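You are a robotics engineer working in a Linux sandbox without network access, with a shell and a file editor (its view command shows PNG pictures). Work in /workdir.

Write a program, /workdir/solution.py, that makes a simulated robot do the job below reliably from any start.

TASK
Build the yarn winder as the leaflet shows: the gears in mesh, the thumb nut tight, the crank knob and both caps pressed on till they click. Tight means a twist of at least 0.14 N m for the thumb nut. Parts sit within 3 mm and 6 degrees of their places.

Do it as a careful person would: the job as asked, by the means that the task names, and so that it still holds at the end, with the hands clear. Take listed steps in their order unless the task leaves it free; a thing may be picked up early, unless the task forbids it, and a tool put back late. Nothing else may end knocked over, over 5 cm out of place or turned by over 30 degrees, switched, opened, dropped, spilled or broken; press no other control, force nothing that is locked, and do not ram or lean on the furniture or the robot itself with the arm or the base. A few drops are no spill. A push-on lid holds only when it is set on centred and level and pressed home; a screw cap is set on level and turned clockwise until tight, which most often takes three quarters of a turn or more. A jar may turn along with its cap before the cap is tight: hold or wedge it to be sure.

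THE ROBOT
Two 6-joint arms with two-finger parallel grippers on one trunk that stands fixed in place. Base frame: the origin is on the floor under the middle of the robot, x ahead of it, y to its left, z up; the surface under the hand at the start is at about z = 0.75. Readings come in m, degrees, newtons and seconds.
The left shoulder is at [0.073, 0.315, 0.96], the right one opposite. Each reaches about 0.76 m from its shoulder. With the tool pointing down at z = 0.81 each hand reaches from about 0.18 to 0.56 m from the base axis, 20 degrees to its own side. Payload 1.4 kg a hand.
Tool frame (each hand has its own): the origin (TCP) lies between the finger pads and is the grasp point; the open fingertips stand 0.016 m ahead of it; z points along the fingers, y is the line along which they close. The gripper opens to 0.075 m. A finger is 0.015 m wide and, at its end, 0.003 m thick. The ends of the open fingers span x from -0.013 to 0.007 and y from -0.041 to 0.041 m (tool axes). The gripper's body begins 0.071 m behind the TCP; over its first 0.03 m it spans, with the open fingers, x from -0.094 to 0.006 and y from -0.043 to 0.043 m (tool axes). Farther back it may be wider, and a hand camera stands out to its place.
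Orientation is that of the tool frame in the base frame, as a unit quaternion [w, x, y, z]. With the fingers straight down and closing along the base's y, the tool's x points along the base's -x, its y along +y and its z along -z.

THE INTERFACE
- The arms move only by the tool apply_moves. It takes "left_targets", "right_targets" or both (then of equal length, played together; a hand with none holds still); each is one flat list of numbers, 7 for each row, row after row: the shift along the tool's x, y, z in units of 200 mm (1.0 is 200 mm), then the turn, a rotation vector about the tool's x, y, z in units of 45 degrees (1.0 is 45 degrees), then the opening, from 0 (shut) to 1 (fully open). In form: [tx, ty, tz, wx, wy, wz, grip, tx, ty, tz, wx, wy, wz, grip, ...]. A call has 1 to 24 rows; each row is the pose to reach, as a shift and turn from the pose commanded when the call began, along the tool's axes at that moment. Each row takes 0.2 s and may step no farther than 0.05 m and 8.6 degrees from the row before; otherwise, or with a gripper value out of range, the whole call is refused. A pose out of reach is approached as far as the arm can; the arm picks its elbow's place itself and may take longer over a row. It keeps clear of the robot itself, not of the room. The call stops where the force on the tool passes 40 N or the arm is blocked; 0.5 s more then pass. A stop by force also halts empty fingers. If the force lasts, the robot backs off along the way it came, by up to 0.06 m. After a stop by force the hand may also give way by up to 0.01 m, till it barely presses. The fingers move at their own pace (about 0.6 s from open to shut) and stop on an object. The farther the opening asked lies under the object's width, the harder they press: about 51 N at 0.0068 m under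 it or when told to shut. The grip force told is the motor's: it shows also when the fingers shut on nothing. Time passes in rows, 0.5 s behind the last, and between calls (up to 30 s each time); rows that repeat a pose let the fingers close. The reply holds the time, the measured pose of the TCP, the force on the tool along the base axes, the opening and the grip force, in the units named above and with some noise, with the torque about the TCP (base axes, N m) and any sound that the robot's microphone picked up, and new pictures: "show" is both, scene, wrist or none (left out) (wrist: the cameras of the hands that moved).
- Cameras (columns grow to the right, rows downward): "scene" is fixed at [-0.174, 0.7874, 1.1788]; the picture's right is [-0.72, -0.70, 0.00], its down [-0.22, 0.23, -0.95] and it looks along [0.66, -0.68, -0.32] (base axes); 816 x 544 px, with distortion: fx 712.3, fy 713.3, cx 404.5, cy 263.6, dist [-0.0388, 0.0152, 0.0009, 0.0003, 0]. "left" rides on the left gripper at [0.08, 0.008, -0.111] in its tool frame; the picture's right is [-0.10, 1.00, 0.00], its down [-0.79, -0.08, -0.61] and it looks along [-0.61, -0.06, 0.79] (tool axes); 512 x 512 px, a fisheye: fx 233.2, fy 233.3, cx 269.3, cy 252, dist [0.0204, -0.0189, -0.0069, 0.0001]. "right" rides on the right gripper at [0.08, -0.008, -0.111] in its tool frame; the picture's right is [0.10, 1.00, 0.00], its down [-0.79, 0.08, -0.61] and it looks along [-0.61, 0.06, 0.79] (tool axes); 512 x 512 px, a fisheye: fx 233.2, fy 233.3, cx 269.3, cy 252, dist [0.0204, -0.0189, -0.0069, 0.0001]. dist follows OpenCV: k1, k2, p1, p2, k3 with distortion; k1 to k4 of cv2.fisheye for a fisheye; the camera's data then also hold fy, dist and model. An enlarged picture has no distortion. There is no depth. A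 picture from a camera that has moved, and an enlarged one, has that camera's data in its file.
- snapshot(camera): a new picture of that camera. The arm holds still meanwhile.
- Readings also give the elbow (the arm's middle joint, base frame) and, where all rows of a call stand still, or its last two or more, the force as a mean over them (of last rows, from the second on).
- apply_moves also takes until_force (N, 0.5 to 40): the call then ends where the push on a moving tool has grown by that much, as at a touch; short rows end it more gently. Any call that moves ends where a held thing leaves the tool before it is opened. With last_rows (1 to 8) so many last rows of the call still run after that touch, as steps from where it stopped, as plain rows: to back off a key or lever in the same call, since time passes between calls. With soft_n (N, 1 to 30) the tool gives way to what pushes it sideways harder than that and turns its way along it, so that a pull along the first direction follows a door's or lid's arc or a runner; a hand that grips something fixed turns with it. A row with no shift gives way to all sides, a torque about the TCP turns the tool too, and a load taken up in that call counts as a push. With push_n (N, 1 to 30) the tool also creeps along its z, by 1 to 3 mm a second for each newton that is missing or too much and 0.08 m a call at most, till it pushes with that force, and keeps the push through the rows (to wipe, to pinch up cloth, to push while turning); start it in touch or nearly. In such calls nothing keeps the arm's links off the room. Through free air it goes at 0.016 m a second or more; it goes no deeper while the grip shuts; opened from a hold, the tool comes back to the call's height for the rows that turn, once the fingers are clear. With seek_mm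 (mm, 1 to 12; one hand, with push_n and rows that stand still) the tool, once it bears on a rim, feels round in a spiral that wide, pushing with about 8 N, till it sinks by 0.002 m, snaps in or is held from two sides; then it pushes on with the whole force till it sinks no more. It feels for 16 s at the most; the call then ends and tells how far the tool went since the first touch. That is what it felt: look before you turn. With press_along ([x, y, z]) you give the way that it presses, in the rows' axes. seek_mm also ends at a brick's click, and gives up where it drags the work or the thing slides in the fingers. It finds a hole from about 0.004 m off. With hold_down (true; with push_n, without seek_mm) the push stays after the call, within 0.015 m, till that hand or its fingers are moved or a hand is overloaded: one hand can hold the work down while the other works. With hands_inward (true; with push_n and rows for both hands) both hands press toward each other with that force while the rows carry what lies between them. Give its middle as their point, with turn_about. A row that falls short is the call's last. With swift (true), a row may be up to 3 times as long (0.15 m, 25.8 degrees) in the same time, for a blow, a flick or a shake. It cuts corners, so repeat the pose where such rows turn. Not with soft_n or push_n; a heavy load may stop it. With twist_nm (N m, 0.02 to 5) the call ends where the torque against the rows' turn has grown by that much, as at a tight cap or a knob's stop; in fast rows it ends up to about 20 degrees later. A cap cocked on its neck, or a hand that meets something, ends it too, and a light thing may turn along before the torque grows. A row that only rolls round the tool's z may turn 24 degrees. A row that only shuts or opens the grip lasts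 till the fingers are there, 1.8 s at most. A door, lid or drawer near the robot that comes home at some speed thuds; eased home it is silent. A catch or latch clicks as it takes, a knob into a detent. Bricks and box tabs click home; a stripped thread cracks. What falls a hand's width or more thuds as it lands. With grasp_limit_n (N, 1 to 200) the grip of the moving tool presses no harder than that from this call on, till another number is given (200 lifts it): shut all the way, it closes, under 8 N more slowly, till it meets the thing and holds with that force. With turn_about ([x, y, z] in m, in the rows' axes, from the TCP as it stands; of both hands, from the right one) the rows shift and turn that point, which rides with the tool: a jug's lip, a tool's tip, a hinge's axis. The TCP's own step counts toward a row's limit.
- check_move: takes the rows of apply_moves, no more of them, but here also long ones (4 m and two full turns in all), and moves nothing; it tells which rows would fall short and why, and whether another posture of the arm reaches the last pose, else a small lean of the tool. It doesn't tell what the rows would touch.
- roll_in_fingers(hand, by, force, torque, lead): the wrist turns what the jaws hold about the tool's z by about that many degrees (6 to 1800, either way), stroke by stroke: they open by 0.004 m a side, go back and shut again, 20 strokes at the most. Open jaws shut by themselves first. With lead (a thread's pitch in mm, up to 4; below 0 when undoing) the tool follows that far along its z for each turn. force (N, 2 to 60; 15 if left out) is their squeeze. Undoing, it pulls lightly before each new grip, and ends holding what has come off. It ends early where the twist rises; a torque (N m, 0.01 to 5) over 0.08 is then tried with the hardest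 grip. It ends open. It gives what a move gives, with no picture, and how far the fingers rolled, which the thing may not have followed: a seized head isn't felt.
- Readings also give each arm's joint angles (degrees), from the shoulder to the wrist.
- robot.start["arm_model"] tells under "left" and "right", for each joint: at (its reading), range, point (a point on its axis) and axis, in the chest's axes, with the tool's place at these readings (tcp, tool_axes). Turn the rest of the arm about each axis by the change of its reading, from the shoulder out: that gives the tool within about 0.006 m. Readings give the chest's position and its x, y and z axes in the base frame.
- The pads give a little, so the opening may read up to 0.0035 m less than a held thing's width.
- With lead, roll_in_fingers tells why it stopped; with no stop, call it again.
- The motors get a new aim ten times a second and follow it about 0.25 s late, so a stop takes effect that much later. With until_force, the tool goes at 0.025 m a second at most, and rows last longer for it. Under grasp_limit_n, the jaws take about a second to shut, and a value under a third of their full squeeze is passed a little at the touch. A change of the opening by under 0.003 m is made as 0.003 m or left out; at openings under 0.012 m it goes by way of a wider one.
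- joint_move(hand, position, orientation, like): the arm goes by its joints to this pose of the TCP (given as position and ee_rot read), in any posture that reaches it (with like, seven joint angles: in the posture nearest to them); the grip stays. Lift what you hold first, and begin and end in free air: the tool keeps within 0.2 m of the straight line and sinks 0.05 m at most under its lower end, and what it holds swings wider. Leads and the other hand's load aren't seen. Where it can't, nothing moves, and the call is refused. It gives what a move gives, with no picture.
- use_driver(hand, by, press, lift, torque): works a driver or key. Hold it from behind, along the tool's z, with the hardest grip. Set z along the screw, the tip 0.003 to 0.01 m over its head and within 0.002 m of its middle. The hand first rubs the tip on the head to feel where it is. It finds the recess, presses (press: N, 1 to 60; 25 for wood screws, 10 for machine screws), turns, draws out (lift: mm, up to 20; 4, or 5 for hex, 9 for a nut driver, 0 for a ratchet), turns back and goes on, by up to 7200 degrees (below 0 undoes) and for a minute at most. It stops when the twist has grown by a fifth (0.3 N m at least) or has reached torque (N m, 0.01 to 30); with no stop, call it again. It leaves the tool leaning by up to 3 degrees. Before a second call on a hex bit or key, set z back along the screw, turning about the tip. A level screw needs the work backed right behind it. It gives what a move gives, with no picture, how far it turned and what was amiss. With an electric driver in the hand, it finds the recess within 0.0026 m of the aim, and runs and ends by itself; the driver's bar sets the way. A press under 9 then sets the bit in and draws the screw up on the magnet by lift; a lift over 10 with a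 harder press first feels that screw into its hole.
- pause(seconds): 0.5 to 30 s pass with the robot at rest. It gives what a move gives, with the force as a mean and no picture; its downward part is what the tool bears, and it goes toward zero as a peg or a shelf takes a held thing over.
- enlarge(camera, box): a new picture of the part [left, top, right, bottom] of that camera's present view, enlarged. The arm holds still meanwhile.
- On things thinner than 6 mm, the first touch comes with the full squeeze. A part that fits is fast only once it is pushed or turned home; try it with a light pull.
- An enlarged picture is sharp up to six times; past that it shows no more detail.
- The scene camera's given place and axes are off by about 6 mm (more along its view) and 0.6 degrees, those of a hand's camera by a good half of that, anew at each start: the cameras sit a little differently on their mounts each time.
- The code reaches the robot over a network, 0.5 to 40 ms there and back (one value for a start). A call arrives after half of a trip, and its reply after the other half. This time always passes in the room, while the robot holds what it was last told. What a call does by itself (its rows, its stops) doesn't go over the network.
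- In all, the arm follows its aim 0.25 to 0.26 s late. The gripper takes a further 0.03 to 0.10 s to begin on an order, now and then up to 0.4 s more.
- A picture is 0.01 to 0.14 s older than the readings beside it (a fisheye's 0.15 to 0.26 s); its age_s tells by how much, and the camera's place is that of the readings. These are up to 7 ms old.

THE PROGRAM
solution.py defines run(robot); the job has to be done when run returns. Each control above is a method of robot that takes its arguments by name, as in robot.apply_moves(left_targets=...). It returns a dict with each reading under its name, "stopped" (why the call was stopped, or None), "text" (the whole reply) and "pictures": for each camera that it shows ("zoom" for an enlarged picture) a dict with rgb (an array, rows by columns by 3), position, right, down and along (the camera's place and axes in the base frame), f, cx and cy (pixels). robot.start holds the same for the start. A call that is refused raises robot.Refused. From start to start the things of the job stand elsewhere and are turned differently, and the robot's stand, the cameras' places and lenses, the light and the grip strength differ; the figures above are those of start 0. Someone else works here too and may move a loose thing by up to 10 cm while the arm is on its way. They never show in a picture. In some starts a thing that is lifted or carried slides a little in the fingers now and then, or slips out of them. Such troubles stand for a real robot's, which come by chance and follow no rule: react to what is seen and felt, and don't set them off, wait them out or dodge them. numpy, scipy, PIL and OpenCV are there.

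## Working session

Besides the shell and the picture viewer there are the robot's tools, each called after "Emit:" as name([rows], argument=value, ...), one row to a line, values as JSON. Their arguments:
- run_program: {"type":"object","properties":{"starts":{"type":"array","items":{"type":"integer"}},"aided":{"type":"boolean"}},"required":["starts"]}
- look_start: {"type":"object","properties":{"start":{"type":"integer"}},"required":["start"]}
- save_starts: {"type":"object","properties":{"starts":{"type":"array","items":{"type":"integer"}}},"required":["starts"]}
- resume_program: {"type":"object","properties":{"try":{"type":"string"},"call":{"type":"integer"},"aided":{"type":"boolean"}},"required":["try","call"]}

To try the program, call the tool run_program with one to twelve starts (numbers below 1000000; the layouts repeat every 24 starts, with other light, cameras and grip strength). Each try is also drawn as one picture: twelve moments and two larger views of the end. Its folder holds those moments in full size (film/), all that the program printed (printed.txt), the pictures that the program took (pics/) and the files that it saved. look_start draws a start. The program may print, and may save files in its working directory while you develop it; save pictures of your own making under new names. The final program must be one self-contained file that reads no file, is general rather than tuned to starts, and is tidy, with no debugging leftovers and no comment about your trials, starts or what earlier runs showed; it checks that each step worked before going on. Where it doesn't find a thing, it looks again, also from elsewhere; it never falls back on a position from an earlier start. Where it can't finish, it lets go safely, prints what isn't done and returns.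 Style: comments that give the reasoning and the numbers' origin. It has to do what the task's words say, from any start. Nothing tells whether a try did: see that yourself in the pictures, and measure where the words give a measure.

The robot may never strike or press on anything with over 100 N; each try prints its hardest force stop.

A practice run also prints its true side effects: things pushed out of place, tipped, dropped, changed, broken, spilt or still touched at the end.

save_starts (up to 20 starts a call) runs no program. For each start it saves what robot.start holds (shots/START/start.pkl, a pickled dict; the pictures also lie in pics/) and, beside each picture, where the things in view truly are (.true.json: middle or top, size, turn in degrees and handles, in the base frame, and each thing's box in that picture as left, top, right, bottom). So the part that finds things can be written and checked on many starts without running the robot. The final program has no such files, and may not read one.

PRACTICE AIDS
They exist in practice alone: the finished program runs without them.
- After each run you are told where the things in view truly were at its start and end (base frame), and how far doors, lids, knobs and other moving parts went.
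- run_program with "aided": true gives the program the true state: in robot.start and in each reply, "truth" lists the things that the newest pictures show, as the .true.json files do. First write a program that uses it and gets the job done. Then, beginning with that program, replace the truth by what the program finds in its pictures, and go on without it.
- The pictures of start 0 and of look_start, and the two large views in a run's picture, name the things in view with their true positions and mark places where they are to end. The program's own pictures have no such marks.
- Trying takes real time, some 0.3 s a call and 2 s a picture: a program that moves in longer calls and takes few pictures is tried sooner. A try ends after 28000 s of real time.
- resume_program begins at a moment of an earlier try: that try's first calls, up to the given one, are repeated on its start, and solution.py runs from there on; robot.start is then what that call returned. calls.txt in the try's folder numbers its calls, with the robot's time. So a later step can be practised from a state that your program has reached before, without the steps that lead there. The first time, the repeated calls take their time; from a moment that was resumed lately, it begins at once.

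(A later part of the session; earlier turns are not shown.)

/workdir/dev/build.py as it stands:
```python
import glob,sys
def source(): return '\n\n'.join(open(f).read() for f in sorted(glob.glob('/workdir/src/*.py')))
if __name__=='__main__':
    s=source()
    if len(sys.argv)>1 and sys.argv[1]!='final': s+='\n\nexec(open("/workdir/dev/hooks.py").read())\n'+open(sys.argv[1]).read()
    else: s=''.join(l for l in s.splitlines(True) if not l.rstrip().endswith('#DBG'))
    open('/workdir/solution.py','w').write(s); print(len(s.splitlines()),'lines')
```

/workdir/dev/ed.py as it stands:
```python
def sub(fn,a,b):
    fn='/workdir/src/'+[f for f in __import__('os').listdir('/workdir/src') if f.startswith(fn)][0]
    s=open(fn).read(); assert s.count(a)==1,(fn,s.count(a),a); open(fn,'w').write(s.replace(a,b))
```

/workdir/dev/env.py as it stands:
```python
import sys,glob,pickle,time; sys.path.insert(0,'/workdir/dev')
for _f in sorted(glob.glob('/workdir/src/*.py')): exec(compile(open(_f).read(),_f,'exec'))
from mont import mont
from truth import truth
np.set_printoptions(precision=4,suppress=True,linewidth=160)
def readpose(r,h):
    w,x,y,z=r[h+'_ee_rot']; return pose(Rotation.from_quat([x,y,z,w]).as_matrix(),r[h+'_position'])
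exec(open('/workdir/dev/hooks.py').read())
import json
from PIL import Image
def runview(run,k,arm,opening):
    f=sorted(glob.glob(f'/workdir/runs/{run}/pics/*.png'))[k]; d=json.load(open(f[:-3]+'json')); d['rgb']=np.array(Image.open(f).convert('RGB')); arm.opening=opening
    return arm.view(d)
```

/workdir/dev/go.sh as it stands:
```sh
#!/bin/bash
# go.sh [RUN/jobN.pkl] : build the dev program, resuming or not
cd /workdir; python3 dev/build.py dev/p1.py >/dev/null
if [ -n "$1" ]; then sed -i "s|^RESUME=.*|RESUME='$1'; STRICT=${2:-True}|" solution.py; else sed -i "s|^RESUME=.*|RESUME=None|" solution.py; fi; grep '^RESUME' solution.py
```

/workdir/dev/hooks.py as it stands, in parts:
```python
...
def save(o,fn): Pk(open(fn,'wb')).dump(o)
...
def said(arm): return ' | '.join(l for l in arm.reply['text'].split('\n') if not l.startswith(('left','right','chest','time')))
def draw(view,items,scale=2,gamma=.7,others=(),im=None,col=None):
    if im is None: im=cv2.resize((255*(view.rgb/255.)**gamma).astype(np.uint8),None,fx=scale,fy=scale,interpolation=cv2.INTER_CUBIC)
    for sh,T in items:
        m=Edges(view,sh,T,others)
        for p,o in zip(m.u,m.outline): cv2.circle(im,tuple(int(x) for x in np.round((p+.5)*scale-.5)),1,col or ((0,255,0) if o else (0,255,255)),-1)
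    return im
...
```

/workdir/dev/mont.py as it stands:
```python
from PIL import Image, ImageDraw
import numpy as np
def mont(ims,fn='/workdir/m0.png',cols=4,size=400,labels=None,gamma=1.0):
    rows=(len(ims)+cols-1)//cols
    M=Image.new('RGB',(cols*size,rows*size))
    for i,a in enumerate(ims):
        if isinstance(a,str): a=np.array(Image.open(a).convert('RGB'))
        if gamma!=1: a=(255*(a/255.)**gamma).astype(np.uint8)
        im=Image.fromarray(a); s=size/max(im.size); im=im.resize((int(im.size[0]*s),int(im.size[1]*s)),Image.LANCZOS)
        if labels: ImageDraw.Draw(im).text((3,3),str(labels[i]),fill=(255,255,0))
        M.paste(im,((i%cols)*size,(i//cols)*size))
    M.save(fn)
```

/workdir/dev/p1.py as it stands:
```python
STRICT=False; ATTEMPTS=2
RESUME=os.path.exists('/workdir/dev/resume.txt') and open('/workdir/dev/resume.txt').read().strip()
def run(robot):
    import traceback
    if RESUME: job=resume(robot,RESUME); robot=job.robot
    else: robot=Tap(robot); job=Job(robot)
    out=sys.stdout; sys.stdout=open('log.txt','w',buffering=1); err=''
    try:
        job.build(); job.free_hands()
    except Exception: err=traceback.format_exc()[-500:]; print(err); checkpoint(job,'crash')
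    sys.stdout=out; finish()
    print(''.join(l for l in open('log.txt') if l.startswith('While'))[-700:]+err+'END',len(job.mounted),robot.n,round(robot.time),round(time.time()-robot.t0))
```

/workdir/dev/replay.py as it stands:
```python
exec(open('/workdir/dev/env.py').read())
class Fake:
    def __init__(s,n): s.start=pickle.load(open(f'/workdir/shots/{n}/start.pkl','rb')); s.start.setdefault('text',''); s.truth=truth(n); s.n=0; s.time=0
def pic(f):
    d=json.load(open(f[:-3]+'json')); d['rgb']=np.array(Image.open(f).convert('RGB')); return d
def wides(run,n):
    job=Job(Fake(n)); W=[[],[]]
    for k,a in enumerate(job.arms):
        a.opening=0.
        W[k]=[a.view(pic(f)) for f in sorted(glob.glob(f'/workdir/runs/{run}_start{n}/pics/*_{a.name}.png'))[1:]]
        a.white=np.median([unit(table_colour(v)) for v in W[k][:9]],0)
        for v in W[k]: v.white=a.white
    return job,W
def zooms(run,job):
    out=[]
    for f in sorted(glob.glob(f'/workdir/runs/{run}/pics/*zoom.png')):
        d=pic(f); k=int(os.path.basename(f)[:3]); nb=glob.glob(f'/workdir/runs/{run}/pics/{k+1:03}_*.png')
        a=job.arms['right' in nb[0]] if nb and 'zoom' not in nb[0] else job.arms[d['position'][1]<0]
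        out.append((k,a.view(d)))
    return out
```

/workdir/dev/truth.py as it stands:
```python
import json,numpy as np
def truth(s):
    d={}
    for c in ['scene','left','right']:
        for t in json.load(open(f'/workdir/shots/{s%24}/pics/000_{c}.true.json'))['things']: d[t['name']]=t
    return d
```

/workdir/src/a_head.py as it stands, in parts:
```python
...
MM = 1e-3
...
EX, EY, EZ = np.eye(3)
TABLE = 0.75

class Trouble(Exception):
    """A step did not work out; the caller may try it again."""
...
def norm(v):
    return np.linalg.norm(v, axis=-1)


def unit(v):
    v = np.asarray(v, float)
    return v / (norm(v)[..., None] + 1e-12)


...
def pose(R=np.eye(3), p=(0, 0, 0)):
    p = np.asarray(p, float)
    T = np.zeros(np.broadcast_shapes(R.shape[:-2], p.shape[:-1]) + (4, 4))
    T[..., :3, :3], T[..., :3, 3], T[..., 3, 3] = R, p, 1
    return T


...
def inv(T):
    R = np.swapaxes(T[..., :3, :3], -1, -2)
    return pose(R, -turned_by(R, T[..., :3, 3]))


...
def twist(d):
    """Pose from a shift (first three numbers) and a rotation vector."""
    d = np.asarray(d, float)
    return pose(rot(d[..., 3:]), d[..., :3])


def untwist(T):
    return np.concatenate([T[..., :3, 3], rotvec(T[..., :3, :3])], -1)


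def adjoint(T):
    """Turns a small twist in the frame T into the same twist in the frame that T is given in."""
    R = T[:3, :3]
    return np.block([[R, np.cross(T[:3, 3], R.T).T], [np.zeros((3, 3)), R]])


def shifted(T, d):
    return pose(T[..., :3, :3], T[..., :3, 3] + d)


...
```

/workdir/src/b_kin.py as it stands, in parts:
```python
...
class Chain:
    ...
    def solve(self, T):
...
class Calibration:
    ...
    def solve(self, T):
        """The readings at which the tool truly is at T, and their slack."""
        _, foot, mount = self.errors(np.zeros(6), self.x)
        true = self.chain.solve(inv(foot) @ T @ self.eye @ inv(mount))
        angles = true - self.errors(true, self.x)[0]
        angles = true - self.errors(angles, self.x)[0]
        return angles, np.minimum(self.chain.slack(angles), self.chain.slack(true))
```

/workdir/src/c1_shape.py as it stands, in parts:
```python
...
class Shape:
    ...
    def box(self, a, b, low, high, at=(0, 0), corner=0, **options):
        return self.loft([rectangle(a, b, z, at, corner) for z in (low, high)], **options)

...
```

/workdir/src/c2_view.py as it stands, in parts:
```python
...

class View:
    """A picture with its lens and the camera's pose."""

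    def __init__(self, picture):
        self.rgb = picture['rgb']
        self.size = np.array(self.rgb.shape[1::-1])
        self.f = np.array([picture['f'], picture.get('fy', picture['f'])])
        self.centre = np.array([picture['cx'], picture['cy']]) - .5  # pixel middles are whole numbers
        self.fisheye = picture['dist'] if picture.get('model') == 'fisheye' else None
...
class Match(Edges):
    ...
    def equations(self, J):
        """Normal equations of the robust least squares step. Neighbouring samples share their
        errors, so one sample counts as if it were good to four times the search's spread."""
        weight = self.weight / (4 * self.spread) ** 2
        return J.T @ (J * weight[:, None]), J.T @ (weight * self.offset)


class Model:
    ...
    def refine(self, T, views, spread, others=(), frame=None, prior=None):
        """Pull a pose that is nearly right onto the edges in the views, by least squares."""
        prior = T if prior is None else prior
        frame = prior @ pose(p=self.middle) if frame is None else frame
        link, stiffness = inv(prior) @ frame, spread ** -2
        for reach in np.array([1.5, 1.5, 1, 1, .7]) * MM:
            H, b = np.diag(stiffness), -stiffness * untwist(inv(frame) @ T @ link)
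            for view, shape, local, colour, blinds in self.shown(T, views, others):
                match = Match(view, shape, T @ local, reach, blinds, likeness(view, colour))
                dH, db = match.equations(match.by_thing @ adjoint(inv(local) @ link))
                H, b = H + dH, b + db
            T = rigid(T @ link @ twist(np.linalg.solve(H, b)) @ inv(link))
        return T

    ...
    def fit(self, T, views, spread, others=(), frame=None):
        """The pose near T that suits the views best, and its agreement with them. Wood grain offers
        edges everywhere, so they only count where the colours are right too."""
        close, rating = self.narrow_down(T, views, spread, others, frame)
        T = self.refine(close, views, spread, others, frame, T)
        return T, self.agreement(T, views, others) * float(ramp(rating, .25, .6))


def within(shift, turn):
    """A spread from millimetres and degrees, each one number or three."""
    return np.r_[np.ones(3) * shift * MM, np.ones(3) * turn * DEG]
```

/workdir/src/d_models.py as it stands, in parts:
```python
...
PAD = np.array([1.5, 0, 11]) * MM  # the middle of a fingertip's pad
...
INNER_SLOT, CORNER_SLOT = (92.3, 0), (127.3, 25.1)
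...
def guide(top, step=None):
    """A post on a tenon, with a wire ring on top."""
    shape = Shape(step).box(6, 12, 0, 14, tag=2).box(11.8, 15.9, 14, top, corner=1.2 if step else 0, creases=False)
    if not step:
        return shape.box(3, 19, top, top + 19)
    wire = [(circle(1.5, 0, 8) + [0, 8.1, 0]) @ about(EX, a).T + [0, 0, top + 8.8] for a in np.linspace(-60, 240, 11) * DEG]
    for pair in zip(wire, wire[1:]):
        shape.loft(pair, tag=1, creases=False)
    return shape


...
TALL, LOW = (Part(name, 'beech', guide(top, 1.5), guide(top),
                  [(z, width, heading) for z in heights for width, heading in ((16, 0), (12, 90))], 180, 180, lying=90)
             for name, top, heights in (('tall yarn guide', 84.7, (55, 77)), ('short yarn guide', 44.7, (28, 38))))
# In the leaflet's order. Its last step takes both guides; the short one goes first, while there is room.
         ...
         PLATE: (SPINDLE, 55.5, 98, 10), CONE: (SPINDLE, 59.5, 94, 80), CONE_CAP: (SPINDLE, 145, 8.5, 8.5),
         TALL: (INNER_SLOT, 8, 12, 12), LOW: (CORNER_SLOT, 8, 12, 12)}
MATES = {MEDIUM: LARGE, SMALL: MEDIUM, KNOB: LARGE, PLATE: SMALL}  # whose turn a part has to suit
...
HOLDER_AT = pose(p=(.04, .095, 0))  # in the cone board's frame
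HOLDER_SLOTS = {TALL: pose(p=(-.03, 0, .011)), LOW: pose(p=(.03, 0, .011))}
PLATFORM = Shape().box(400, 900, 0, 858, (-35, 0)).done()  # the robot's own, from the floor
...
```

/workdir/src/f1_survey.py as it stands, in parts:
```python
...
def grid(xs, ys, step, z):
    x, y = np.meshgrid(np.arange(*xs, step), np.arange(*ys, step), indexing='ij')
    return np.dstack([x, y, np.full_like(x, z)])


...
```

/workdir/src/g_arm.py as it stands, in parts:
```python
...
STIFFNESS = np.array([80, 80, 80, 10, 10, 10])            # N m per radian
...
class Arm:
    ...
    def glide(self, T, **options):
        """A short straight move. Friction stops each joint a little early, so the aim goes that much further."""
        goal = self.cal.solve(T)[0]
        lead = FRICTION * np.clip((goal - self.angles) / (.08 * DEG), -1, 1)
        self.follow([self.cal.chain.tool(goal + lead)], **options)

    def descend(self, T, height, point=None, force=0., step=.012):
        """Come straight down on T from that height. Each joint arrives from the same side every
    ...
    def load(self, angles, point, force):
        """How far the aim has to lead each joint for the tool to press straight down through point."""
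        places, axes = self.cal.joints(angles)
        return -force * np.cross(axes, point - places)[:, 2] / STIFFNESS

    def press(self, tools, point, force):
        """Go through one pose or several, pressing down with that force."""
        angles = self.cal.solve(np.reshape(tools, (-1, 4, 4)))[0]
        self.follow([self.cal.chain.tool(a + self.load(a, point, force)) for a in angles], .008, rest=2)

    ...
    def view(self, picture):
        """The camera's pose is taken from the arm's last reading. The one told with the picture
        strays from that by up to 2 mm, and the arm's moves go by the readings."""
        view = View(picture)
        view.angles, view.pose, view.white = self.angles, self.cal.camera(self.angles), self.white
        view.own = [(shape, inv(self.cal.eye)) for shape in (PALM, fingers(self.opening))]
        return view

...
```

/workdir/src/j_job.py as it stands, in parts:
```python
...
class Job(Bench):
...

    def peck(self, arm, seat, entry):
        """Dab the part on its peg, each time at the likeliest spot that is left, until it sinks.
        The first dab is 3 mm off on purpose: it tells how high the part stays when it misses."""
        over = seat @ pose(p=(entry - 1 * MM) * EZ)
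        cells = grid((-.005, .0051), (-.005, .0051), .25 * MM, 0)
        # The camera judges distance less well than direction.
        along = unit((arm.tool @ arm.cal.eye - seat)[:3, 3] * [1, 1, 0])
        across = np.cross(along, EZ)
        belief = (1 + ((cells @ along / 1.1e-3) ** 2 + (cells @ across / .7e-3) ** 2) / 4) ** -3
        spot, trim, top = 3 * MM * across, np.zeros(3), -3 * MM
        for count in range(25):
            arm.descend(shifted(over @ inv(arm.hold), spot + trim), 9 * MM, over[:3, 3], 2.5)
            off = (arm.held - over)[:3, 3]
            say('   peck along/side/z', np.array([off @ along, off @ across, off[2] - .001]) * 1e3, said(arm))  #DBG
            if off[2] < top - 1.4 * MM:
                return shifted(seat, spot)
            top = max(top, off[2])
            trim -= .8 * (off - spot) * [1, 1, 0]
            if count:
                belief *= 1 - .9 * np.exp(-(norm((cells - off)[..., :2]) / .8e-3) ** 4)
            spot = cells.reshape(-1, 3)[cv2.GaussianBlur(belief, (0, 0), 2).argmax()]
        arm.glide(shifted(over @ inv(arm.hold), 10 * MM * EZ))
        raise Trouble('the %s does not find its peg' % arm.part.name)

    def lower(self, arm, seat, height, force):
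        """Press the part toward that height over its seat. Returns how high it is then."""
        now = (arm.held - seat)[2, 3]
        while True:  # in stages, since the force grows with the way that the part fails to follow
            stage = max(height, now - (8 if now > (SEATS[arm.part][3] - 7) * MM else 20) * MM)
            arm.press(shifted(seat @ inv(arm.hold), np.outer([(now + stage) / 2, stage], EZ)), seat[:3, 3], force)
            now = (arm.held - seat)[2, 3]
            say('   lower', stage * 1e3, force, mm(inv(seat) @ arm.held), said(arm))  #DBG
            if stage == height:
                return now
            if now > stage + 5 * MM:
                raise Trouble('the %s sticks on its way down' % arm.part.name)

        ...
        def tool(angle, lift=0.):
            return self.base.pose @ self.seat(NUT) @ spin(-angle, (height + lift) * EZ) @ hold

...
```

View /workdir/runs/032_start1/film.png

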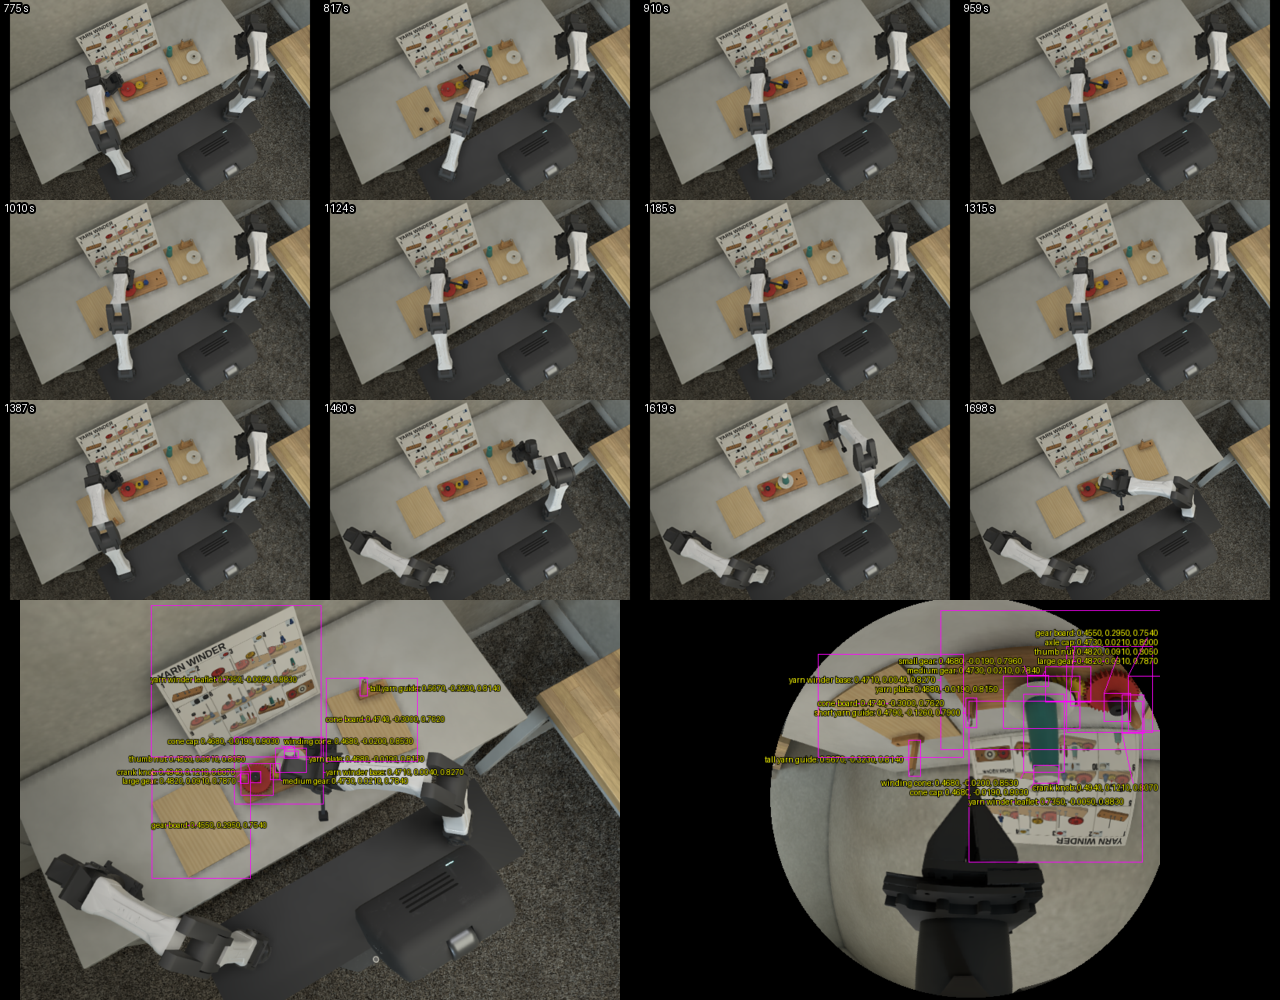

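```bash
cd /workdir && ls runs/032_start1/pics/*.png | tail -10 | xargs -n1 basename | tr '\n' ' '; python3 - <<'E'
exec(open('/workdir/dev/env.py').read())
f=sorted(glob.glob('runs/032_start1/pics/*.png'))
ims=[np.array(Image.open(x).convert('RGB'))[::-1,::-1] for x in (f[-9],f[-8],f[-4],f[-2])]
ims=[ims[0][150:450,150:400],ims[1][60:500,130:400],ims[2][100:380,180:430],ims[3][80:380,130:380]]
ims=[cv2.resize(i,None,fx=800/i.shape[0],fy=800/i.shape[0],interpolation=cv2.INTER_CUBIC) for i in ims]
Image.fromarray(np.hstack(ims)).resize((1800,int(800*1800/sum(i.shape[1] for i in ims)))).save('m0.png')
E
```

```text
903_zoom.png 907_zoom.png 911_zoom.png 914_zoom.png 915_zoom.png 916_zoom.png 937_zoom.png 938_zoom.png 941_zoom.png 942_zoom.png 
```

View /workdir/m0.png

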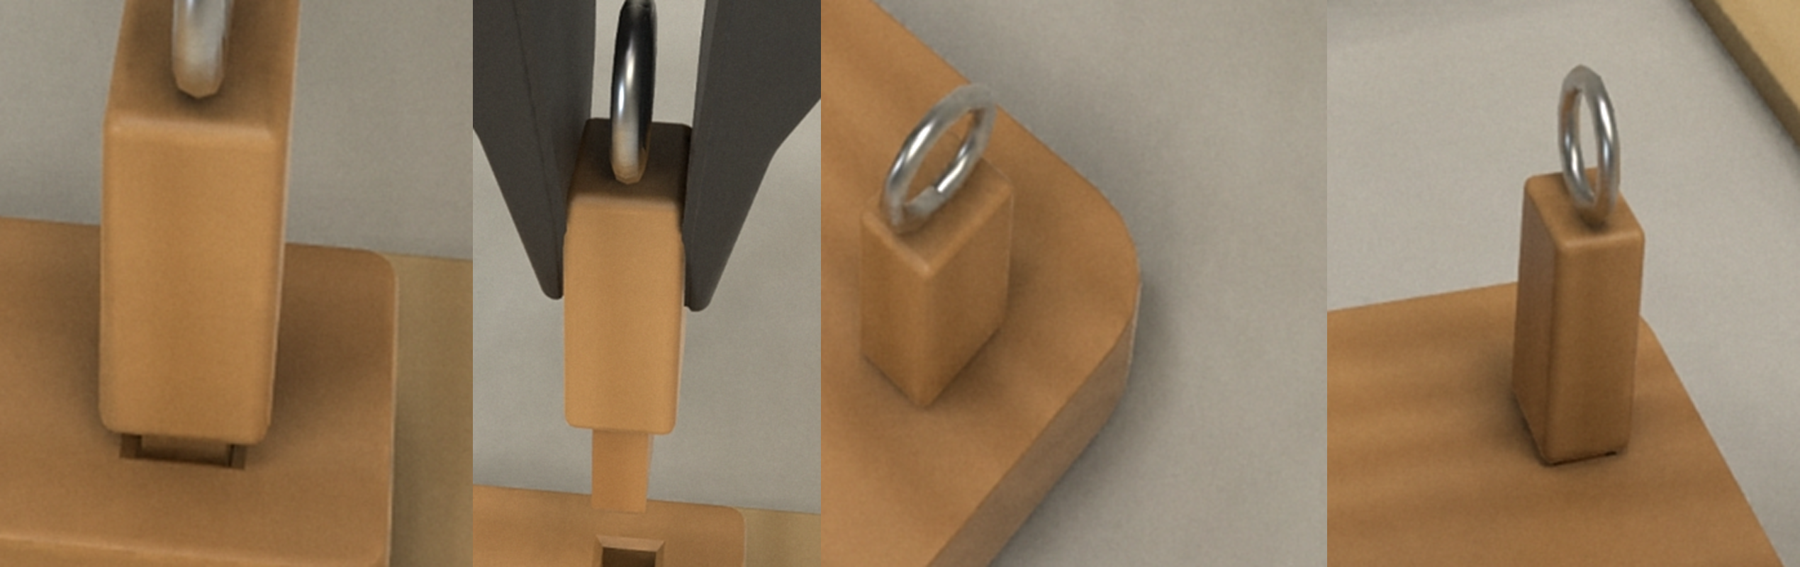

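```bash
cd /workdir && python3 - <<'E'
exec(open('dev/ed.py').read())
sub('d','box(6, 12, 0, 14, tag=2).box(11.8, 15.9, 14, top,','box(6, 12, 0, 12, tag=2).box(11.8, 15.9, 12.2, top,')
sub('d',"('tall yarn guide', 84.7, (55, 77)), ('short yarn guide', 44.7, (28, 38))","('tall yarn guide', 82.7, (53, 75)), ('short yarn guide', 42.7, (26, 36))")
sub('d',"{TALL: pose(p=(-.03, 0, .011)), LOW: pose(p=(.03, 0, .011))}","{TALL: pose(p=(-.03, 0, .012)), LOW: pose(p=(.03, 0, .012))}")
s=open('src/j_job.py').read(); a=s.index('    def peck('); b=s.index('    def lower(')
s=s[:a]+'''    def peck(self, arm, seat, entry):
        """Dab the part on its peg, each time at the likeliest spot that is left, until it sinks.
        The first dab is 3 mm off on purpose: it tells how high the part stays when it misses."""
        over = seat @ pose(p=(entry - 1 * MM) * EZ)
        cells, untried = grid((-.005, .0051), (-.005, .0051), .25 * MM, 0), 1
        ray = unit((arm.tool @ arm.cal.eye - over)[:3, 3])
        along = unit(ray * FLAT)
        across = np.cross(along, EZ)
        force = max(2.5, 8 * MM / arm.give(over[:3, 3]))  # enough to sink plainly
        spot, trim, top = 3 * MM * across, np.zeros(3), -3 * MM
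        for count in range(30):
            arm.descend(shifted(over @ inv(arm.hold), spot + trim), 9 * MM, over[:3, 3], force)
            off = (arm.held - over)[:3, 3]
            say('   peck along/side/z', np.array([off @ along, off @ across, off[2]]) * 1e3, force, said(arm))  #DBG
            if off[2] < top - 1.4 * MM:
                return shifted(seat, off * FLAT)
            top = max(top, off[2])
            trim -= .8 * (off - spot) * FLAT
            if count:
                untried *= 1 - .9 * np.exp(-(norm((cells - off) * FLAT) / .8e-3) ** 4)
            # The camera judges distance less well than direction, and a wrong distance shows in the height.
            miss = cells - 1.5 * top * ray[2] * ray
            belief = (1 + ((miss @ along / (.7e-3 + .7e-3 * ray @ along)) ** 2 + (miss @ across / .7e-3) ** 2) / 4) ** -3
            spot = cells.reshape(-1, 3)[cv2.GaussianBlur(belief * untried, (0, 0), 2).argmax()]
        arm.glide(shifted(over @ inv(arm.hold), 10 * MM * EZ))
        raise Trouble('the %s does not find its peg' % arm.part.name)

'''+s[b:]
open('src/j_job.py','w').write(s)
sub('a','TABLE = 0.75','FLAT = np.array([1, 1, 0])\nTABLE = 0.75')
sub('g','''    def press(self, tools''','''    def give(self, point):
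        """How far the point yields upward for each newton."""
        return self.load(self.angles, point, 1) ** 2 @ STIFFNESS

    def press(self, tools''')
E
grep -n '\[1, 1, 0\]' src/*.py | cut -c1-140; dev/go.sh 032_start1/job838.pkl
```

```text
src/a_head.py:10:FLAT = np.array([1, 1, 0])
src/f2_find.py:135:            downhill = -unit(outline[levels == step].mean(0) * [1, 1, 0])
RESUME='032_start1/job838.pkl'; STRICT=True
```

Emit:
resume_program(try="032_start1", call=838)

```text
start 1: the program ran to its end; ended at 1837 s after 83 calls; force stops 0; side effects: winder tall guide is still touched; picture: runs/033_start1/film.png
truly, at the start (base frame, m): yarn winder base middle [0.471, 0.003, 0.827], turned -98.0 degrees; large gear middle [0.548, 0.327, 0.77], turned -38.0 degrees; medium gear middle [0.347, 0.173, 0.763], turned -112.0 degrees; small gear middle [0.522, 0.209, 0.779], turned -90.0 degrees; yarn plate middle [0.473, -0.356, 0.766], turned -20.0 degrees; winding cone middle [0.565, -0.236, 0.8], turned -58.0 degrees; tall yarn guide middle [0.567, -0.323, 0.814], turned -98.0 degrees; short yarn guide middle [0.559, -0.382, 0.794], turned -98.0 degrees; thumb nut middle [0.442, 0.256, 0.765], turned 14.0 degrees; axle cap middle [0.357, 0.335, 0.764], turned 44.0 degrees; crank knob middle [0.356, 0.242, 0.768], turned 8.0 degrees; cone cap middle [0.385, -0.237, 0.764], turned -103.0 degrees; gear board middle [0.455, 0.295, 0.754], turned -90.0 degrees; cone board middle [0.475, -0.3, 0.762], turned -98.0 degrees
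truly, at the end (base frame, m): yarn winder base middle [0.471, 0.004, 0.827], turned -98.0 degrees; large gear middle [0.482, 0.091, 0.787], turned 69.0 degrees; medium gear middle [0.473, 0.021, 0.784], turned -27.0 degrees; small gear middle [0.468, -0.019, 0.796], turned 37.0 degrees; yarn plate middle [0.468, -0.019, 0.815], turned -24.0 degrees; winding cone middle [0.468, -0.02, 0.853], turned -30.0 degrees; tall yarn guide middle [0.451, -0.087, 0.829], turned -98.0 degrees; short yarn guide middle [0.479, -0.125, 0.79], turned -98.0 degrees; thumb nut middle [0.482, 0.091, 0.805], turned 22.0 degrees; axle cap middle [0.473, 0.021, 0.8], turned 149.0 degrees; crank knob middle [0.494, 0.121, 0.807], turned 73.0 degrees; cone cap middle [0.468, -0.019, 0.903], turned -114.0 degrees; cone board middle [0.473, -0.3, 0.762], turned -98.0 degrees; yarn winder leaflet middle [0.735, -0.005, 0.883], turned -90.0 degrees; gear board middle [0.455, 0.295, 0.754], turned -90.0 degrees
While fitting the tall yarn guide: the tall yarn guide does not find its peg.
lution.py", line 1926, in run
    job.build(); job.free_hands()
    ~~~~~~~~~^^
  File "solution.py", line 1907, in build
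    self.mount(part)
    ~~~~~~~~~~^^^^^^
  File "solution.py", line 1868, in mount
    self.push_home(arm, self.peck(arm, lined_up, height * MM))
                        ~~~~~~~~~^^^^^^^^^^^^^^^^^^^^^^^^^^^^
  File "solution.py", line 1762, in peck
    raise Trouble('the %s does not find its peg' % arm.part.name)
<run_path>.Trouble: the tall yarn guide does not find its peg
END 10 921 1837 494
```

```bash
cd /workdir; cut -c1-110 runs/033_start1/log.txt | head -70
```

```text
grasp short yarn guide right 3 20.0 0.51
 lies [-0.23  2.12  2.65 -0.08  0.28 -0.46] 0.69
 gripped [ 0.1  -0.01 -1.35] 11.2 12.0
 held [-1.19  0.24 -0.88  0.18 -1.58  0.  ] 0.69
 held [ 0.    0.04 -0.6   0.07  0.95  0.12] 0.69
 base [0.1  0.32 0.49] [ 0.02 -0.03 -0.11] 0.74
   peck along/side/z [0.22 3.43 0.16] 2.5 
   peck along/side/z [-1.13 -0.93  0.14] 2.5 
   peck along/side/z [0.01 0.19 0.43] 2.5 
   peck along/side/z [1.95 0.26 0.32] 2.5 
   peck along/side/z [ 0.15 -0.91  0.05] 2.5 
   peck along/side/z [1.66 0.38 0.12] 2.5 
   peck along/side/z [0.7  0.24 0.25] 2.5 
   peck along/side/z [-0.34  0.04 -0.09] 2.5 
   peck along/side/z [ 0.57 -0.85  0.17] 2.5 
   peck along/side/z [-1.48  0.07  0.13] 2.5 
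   peck along/side/z [ 2.04 -0.42  0.06] 2.5 
   peck along/side/z [0.82 1.17 0.03] 2.5 
   peck along/side/z [-0.95  1.13  0.09] 2.5 
   peck along/side/z [ 1.98 -0.71  0.11] 2.5 
   peck along/side/z [-3.32 -0.34 -5.9 ] 2.5 
   lower 0.0 3 [ 0.64  0.6  -2.76  0.19  0.07 -0.29] 
   lower 0.0 0 [ 0.26  1.25 -1.09  0.18  0.18 -0.28] 
 base [-0.16  0.4  -0.94] [-0.01  0.01  0.  ] 0.71
 base [-0.92  0.82  0.71] [ 0.03 -0.01  0.05] 0.67
 inspected short yarn guide [-0.19 -0.27 -0.58  0.16 -0.08 -0.37] [np.float64(0.76), np.float64(0.78), np.floa
[checkpoint 877 short yarn guide 1701 s]
grasp tall yarn guide right 3 40.0 1.1
 lies [ 0.49  1.    2.3  -0.13 -0.2   0.64] 0.55
 gripped [-0.05 -0.37  0.76] 11.2 12.0
 held [-1.77  0.34 -0.84 -0.49 -1.17 -0.27] 0.68
 held [-0.79 -0.02 -0.85  0.09  1.1   0.06] 0.66
 base [ 1.05 -0.58 -0.1 ] [-0.02 -0.05 -0.12] 0.73
   peck along/side/z [-0.77  3.57  1.3 ] 2.5 
   peck along/side/z [1.66 0.09 1.05] 2.5 
   peck along/side/z [-0.69 -1.83  1.16] 2.5 
   peck along/side/z [1.15 0.3  1.28] 2.5 
   peck along/side/z [0.2  0.18 1.25] 2.5 
   peck along/side/z [ 0.47 -0.81  1.11] 2.5 
   peck along/side/z [2.46 0.36 1.34] 2.5 
   peck along/side/z [-0.53 -0.88  1.2 ] 2.5 
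   peck along/side/z [ 1.66 -0.79  1.23] 2.5 
   peck along/side/z [-1.21  0.84  0.95] 2.5 
   peck along/side/z [0.45 1.72 0.83] 2.5 
   peck along/side/z [ 3.   -2.03  1.19] 2.5 
   peck along/side/z [ 3.28 -0.86  1.24] 2.5 
   peck along/side/z [-1.44  0.72  1.2 ] 2.5 
   peck along/side/z [1.45 1.25 1.23] 2.5 
   peck along/side/z [0.32 1.55 0.77] 2.5 
   peck along/side/z [-0.8  -0.23  1.06] 2.5 
   peck along/side/z [ 3.36 -0.38  1.06] 2.5 
   peck along/side/z [3.58 1.38 0.94] 2.5 
   peck along/side/z [-0.34  0.67  0.87] 2.5 
   peck along/side/z [ 0.19 -2.1   1.12] 2.5 
   peck along/side/z [ 3.89 -1.23  0.84] 2.5 
   peck along/side/z [3.01 0.46 0.89] 2.5 
   peck along/side/z [ 1.2  -0.8   0.79] 2.5 
   peck along/side/z [-2.67 -2.09  0.89] 2.5 
   peck along/side/z [-1.41  0.45  0.97] 2.5 
   peck along/side/z [ 1.27 -1.13  1.04] 2.5 
   peck along/side/z [-1.49 -1.15  0.31] 2.5 
   peck along/side/z [ 2.79 -0.78  0.78] 2.5 
   peck along/side/z [2.04 2.77 0.66] 2.5 
While fitting the tall yarn guide: the tall yarn guide does not find its peg.
lution.py", line 1926, in run
    job.build(); job.free_hands()
    ~~~~~~~~~^^
  File "solution.py", line 1907, in build
    self.mount(part)
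    ~~~~~~~~~~^^^^^^
```

View /workdir/m0.png

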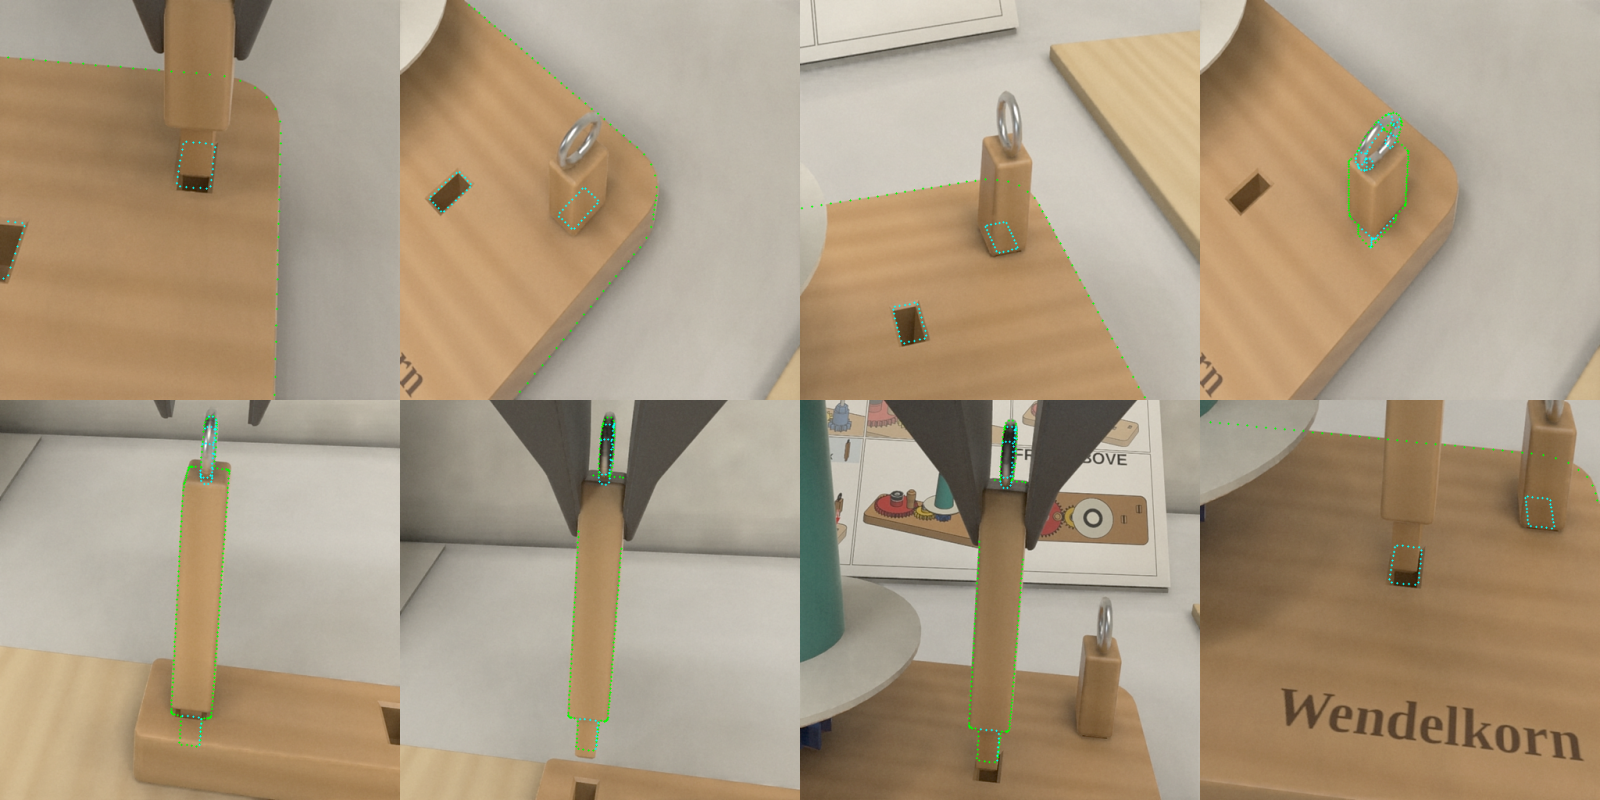

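```bash
cd /workdir && python3 - <<'E'
exec(open('dev/ed.py').read())
sub('d','box(6, 12, 0, 12, tag=2).box(11.8, 15.9, 12.2, top,','box(6, 12, 0, 14, tag=2).box(11.8, 15.9, 14, top,')
sub('d',"('tall yarn guide', 82.7, (53, 75)), ('short yarn guide', 42.7, (26, 36))","('tall yarn guide', 84.7, (55, 77)), ('short yarn guide', 44.7, (28, 38))")
sub('d',"{TALL: pose(p=(-.03, 0, .012)), LOW: pose(p=(.03, 0, .012))}","{TALL: pose(p=(-.03, 0, .0105)), LOW: pose(p=(.03, 0, .0105))}")
sub('d',"TALL: (INNER_SLOT, 8, 12, 12), LOW: (CORNER_SLOT, 8, 12, 12)","TALL: (INNER_SLOT, 6, 14, 14), LOW: (CORNER_SLOT, 6, 14, 14)")
sub('f2','* [1, 1, 0])','* FLAT)')
sub('c2','''        """Pull a pose that is nearly right onto the edges in the views, by least squares."""
''','''        """Pull a pose that is nearly right onto the edges in the views, by least squares. Light and
        blur make an outline look a little fatter or leaner, which would pass for a change of distance;
        so that is a seventh unknown."""
''')
sub('c2','''        link, stiffness = inv(prior) @ frame, spread ** -2
''','''        link, stiffness = inv(prior) @ frame, np.r_[spread, FAT] ** -2
''')
sub('c2','-stiffness * untwist(inv(frame) @ T @ link)','-stiffness * np.r_[untwist(inv(frame) @ T @ link), 0]')
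sub('c2','match.equations(match.by_thing @ adjoint(inv(local) @ link))','match.equations(np.c_[match.by_thing @ adjoint(inv(local) @ link), match.scale * match.outline])')
sub('c2','twist(np.linalg.solve(H, b))','twist(np.linalg.solve(H, b)[:6])')
sub('c2','class View:','FAT = .2 * MM\n\n\nclass View:')
E
ls runs/033_start1/pics/*.png | xargs -n1 basename | tr '\n' ' '
cat > dev/t.py <<'E'
exec(open('/workdir/dev/replay.py').read())
np.set_printoptions(precision=2)
ims=[]
for run,ck,part,ks in (('032_start1',876,LOW,(-8,-7)),('033_start1',921,TALL,(-4,-3))):
  job=load(f'runs/{run}/job{ck}.pkl'); arm=job.arms[1]; arm.opening=.0112; F=sorted(glob.glob(f'runs/{run}/pics/*.png'))
  h0=arm.hold@pose(p=(0,0,-.002*(part is TALL)))
  for k in ks:
    v=arm.view(pic(F[k])); tool=v.pose@inv(arm.cal.eye); T0=tool@h0; ray=unit((v.pose-T0)[:3,3]); al=unit(ray*FLAT)
    for FAT,tilt in ((1e-6,4),(.2*MM,4),(.2*MM,1),(.5*MM,1)):
        T,q=part.model.fit(T0,[v],within((2,.5,2),(1,tilt,1)),frame=tool@pose(p=PAD)); d=(T-T0)[:3,3]*1e3
        print(part.name,k,FAT*1e3,tilt,'along %.2f z %.2f'%(d@al,d[2]),'tilt',(mm(inv(tool)@T@inv(h0)))[4].round(2),round(q,2))
    ims.append(draw(v,[(part.shape,T)],2)[::-1,::-1][:,300:724])
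Image.fromarray(np.hstack(ims)).save('m0.png')
E
python3 dev/t.py
```

```text
905_zoom.png 908_zoom.png 913_zoom.png 916_zoom.png 917_zoom.png 918_zoom.png 940_zoom.png 941_zoom.png 944_zoom.png 945_zoom.png 948_zoom.png 954_zoom.png 957_zoom.png 958_zoom.png 959_zoom.png short yarn guide -8 0.001 4 along -0.01 z -0.05 tilt -0.01 0.74
short yarn guide -8 0.2 4 along -0.14 z -0.05 tilt -0.07 0.74
short yarn guide -8 0.2 1 along -0.14 z -0.07 tilt -0.02 0.73
short yarn guide -8 0.5 1 along -0.18 z -0.08 tilt -0.03 0.74
short yarn guide -7 0.001 4 along -0.02 z 0.06 tilt -0.15 0.69
short yarn guide -7 0.2 4 along -0.24 z 0.10 tilt -0.34 0.69
short yarn guide -7 0.2 1 along -0.17 z -0.01 tilt -0.06 0.68
short yarn guide -7 0.5 1 along -0.23 z -0.01 tilt -0.06 0.69
tall yarn guide -4 0.001 4 along 0.45 z 0.13 tilt 0.39 0.72
tall yarn guide -4 0.2 4 along 0.66 z 0.20 tilt 0.49 0.74
tall yarn guide -4 0.2 1 along 0.43 z 0.21 tilt 0.12 0.74
tall yarn guide -4 0.5 1 along 0.49 z 0.23 tilt 0.14 0.75
tall yarn guide -3 0.001 4 along 0.37 z 0.37 tilt 0.34 0.7
tall yarn guide -3 0.2 4 along 0.28 z 0.32 tilt 0.35 0.68
tall yarn guide -3 0.2 1 along 0.13 z 0.31 tilt 0.08 0.68
tall yarn guide -3 0.5 1 along 0.08 z 0.29 tilt 0.07 0.67
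```

View /workdir/m0.png

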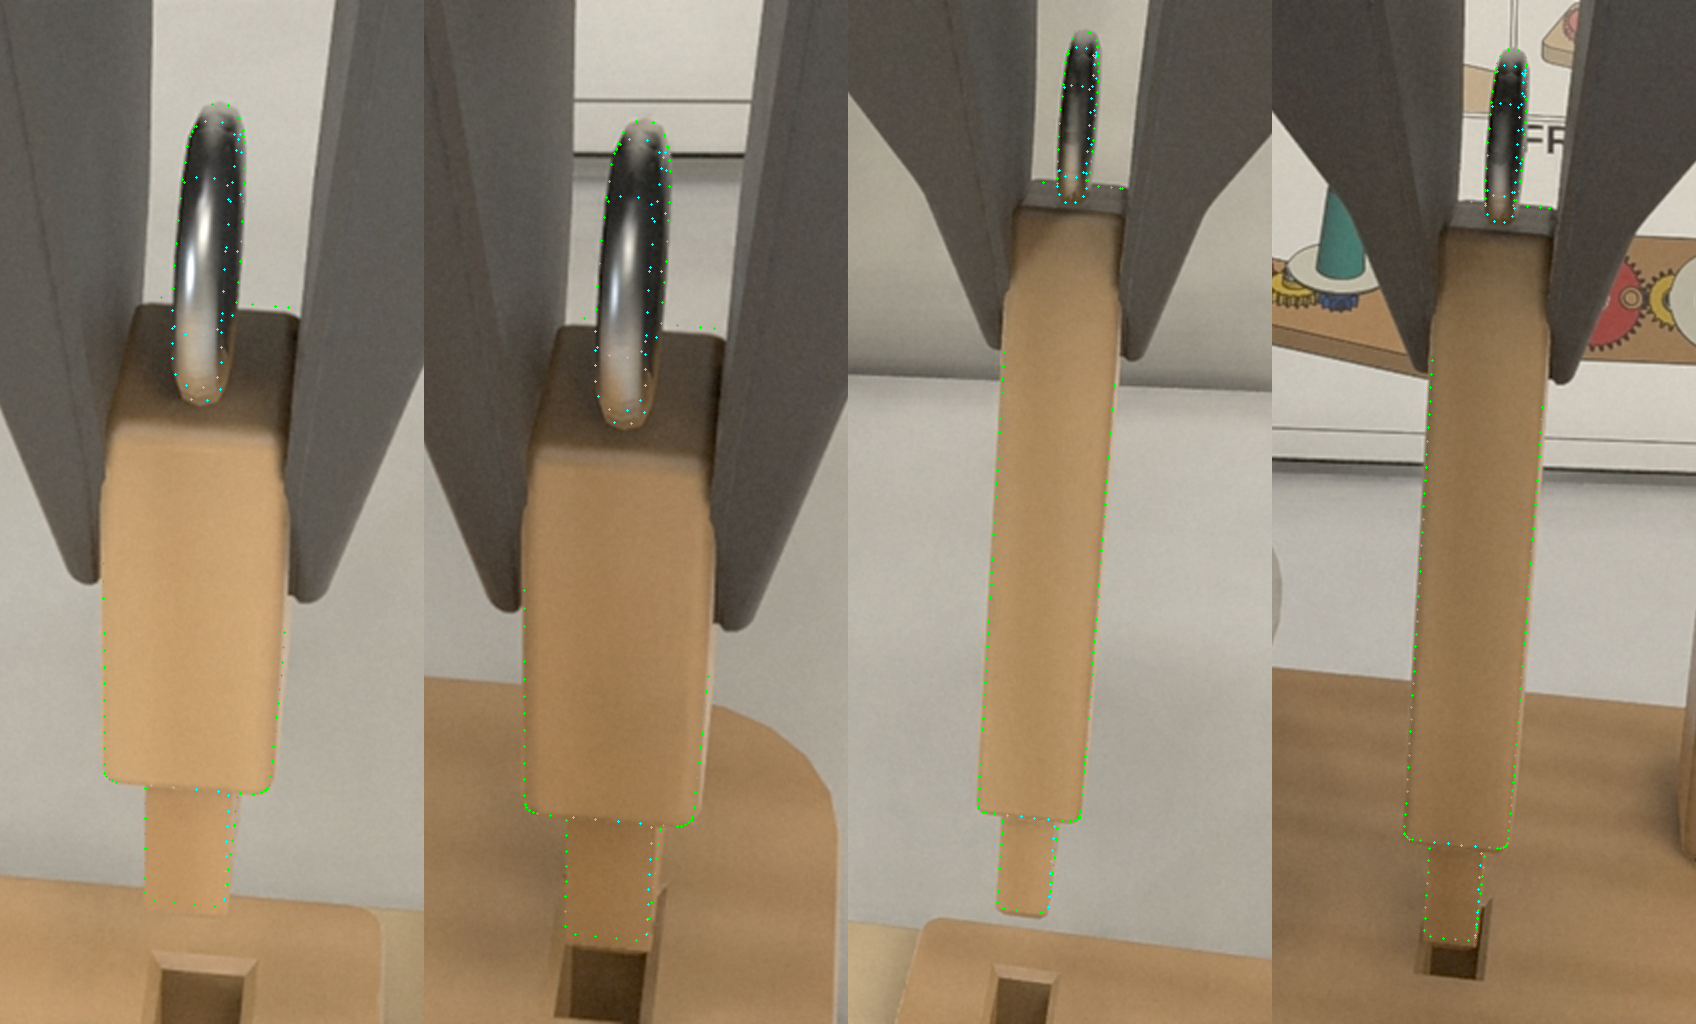

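```bash
cd /workdir && python3 - <<'E'
exec(open('dev/ed.py').read())
sub('d','box(6, 12, 0, 14, tag=2).box(11.8, 15.9, 14, top,','box(6, 12, 0, 14.6, tag=2).box(11.8, 15.9, 14.6, top,')
sub('d',"('tall yarn guide', 84.7, (55, 77)), ('short yarn guide', 44.7, (28, 38))","('tall yarn guide', 85.2, (55, 77)), ('short yarn guide', 45.2, (28, 38))")
sub('d',"TALL: (INNER_SLOT, 6, 14, 14), LOW: (CORNER_SLOT, 6, 14, 14)","TALL: (INNER_SLOT, 5.2, 14.6, 14.6), LOW: (CORNER_SLOT, 5.2, 14.6, 14.6)")
sub('c2','''        """Pull a pose that is nearly right onto the edges in the views, by least squares. Light and
        blur make an outline look a little fatter or leaner, which would pass for a change of distance;
        so that is a seventh unknown."""
''','''        """Pull a pose that is nearly right onto the edges in the views, by least squares."""
''')
sub('c2','np.r_[spread, FAT] ** -2','spread ** -2')
sub('c2','-stiffness * np.r_[untwist(inv(frame) @ T @ link), 0]','-stiffness * untwist(inv(frame) @ T @ link)')
sub('c2','match.equations(np.c_[match.by_thing @ adjoint(inv(local) @ link), match.scale * match.outline])','match.equations(match.by_thing @ adjoint(inv(local) @ link))')
sub('c2','twist(np.linalg.solve(H, b)[:6])','twist(np.linalg.solve(H, b))')
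sub('c2','FAT = .2 * MM\n\n\n','')
sub('j','grid((-.005, .0051), (-.005, .0051), .25 * MM, 0), 1','grid((-.006, .0061), (-.006, .0061), .25 * MM, 0), 1')
sub('j','(.7e-3 + .7e-3 * ray @ along)) ** 2 + (miss @ across / .7e-3) ** 2)','(.6e-3 + 1.8e-3 * ray @ along)) ** 2 + (miss @ across / .6e-3) ** 2)')
sub('j',"np.array([off @ along, off @ across, off[2]]) * 1e3, force,","np.array([off @ along, off @ across, off[2]]) * 1e3, np.array([spot @ along, spot @ across]) * 1e3, force,")
sub('j','for count in range(30):','for count in range(36):')
E
dev/go.sh 032_start1/job838.pkl
```

```text
RESUME='032_start1/job838.pkl'; STRICT=True
```

Emit:
resume_program(try="032_start1", call=838)

```text
start 1: the program ran to its end; ended at 1708 s after 55 calls; force stops 0; side effects: none; picture: runs/034_start1/film.png
truly, at the start (base frame, m): yarn winder base middle [0.471, 0.003, 0.827], turned -98.0 degrees; large gear middle [0.548, 0.327, 0.77], turned -38.0 degrees; medium gear middle [0.347, 0.173, 0.763], turned -112.0 degrees; small gear middle [0.522, 0.209, 0.779], turned -90.0 degrees; yarn plate middle [0.473, -0.356, 0.766], turned -20.0 degrees; winding cone middle [0.565, -0.236, 0.8], turned -58.0 degrees; tall yarn guide middle [0.567, -0.323, 0.814], turned -98.0 degrees; short yarn guide middle [0.559, -0.382, 0.794], turned -98.0 degrees; thumb nut middle [0.442, 0.256, 0.765], turned 14.0 degrees; axle cap middle [0.357, 0.335, 0.764], turned 44.0 degrees; crank knob middle [0.356, 0.242, 0.768], turned 8.0 degrees; cone cap middle [0.385, -0.237, 0.764], turned -103.0 degrees; gear board middle [0.455, 0.295, 0.754], turned -90.0 degrees; cone board middle [0.475, -0.3, 0.762], turned -98.0 degrees
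truly, at the end (base frame, m): yarn winder base middle [0.471, 0.004, 0.827], turned -98.0 degrees; large gear middle [0.482, 0.091, 0.787], turned 69.0 degrees; medium gear middle [0.473, 0.021, 0.784], turned -27.0 degrees; small gear middle [0.468, -0.019, 0.796], turned 37.0 degrees; yarn plate middle [0.468, -0.019, 0.815], turned -24.0 degrees; winding cone middle [0.468, -0.02, 0.853], turned -30.0 degrees; tall yarn guide middle [0.459, -0.088, 0.81], turned -98.0 degrees; short yarn guide middle [0.479, -0.126, 0.79], turned -98.0 degrees; thumb nut middle [0.482, 0.091, 0.805], turned 22.0 degrees; axle cap middle [0.473, 0.021, 0.8], turned 149.0 degrees; crank knob middle [0.494, 0.121, 0.807], turned 73.0 degrees; cone cap middle [0.468, -0.019, 0.903], turned -114.0 degrees; gear board middle [0.455, 0.295, 0.754], turned -90.0 degrees; cone board middle [0.474, -0.3, 0.762], turned -98.0 degrees
END 11 893 1708 159
```

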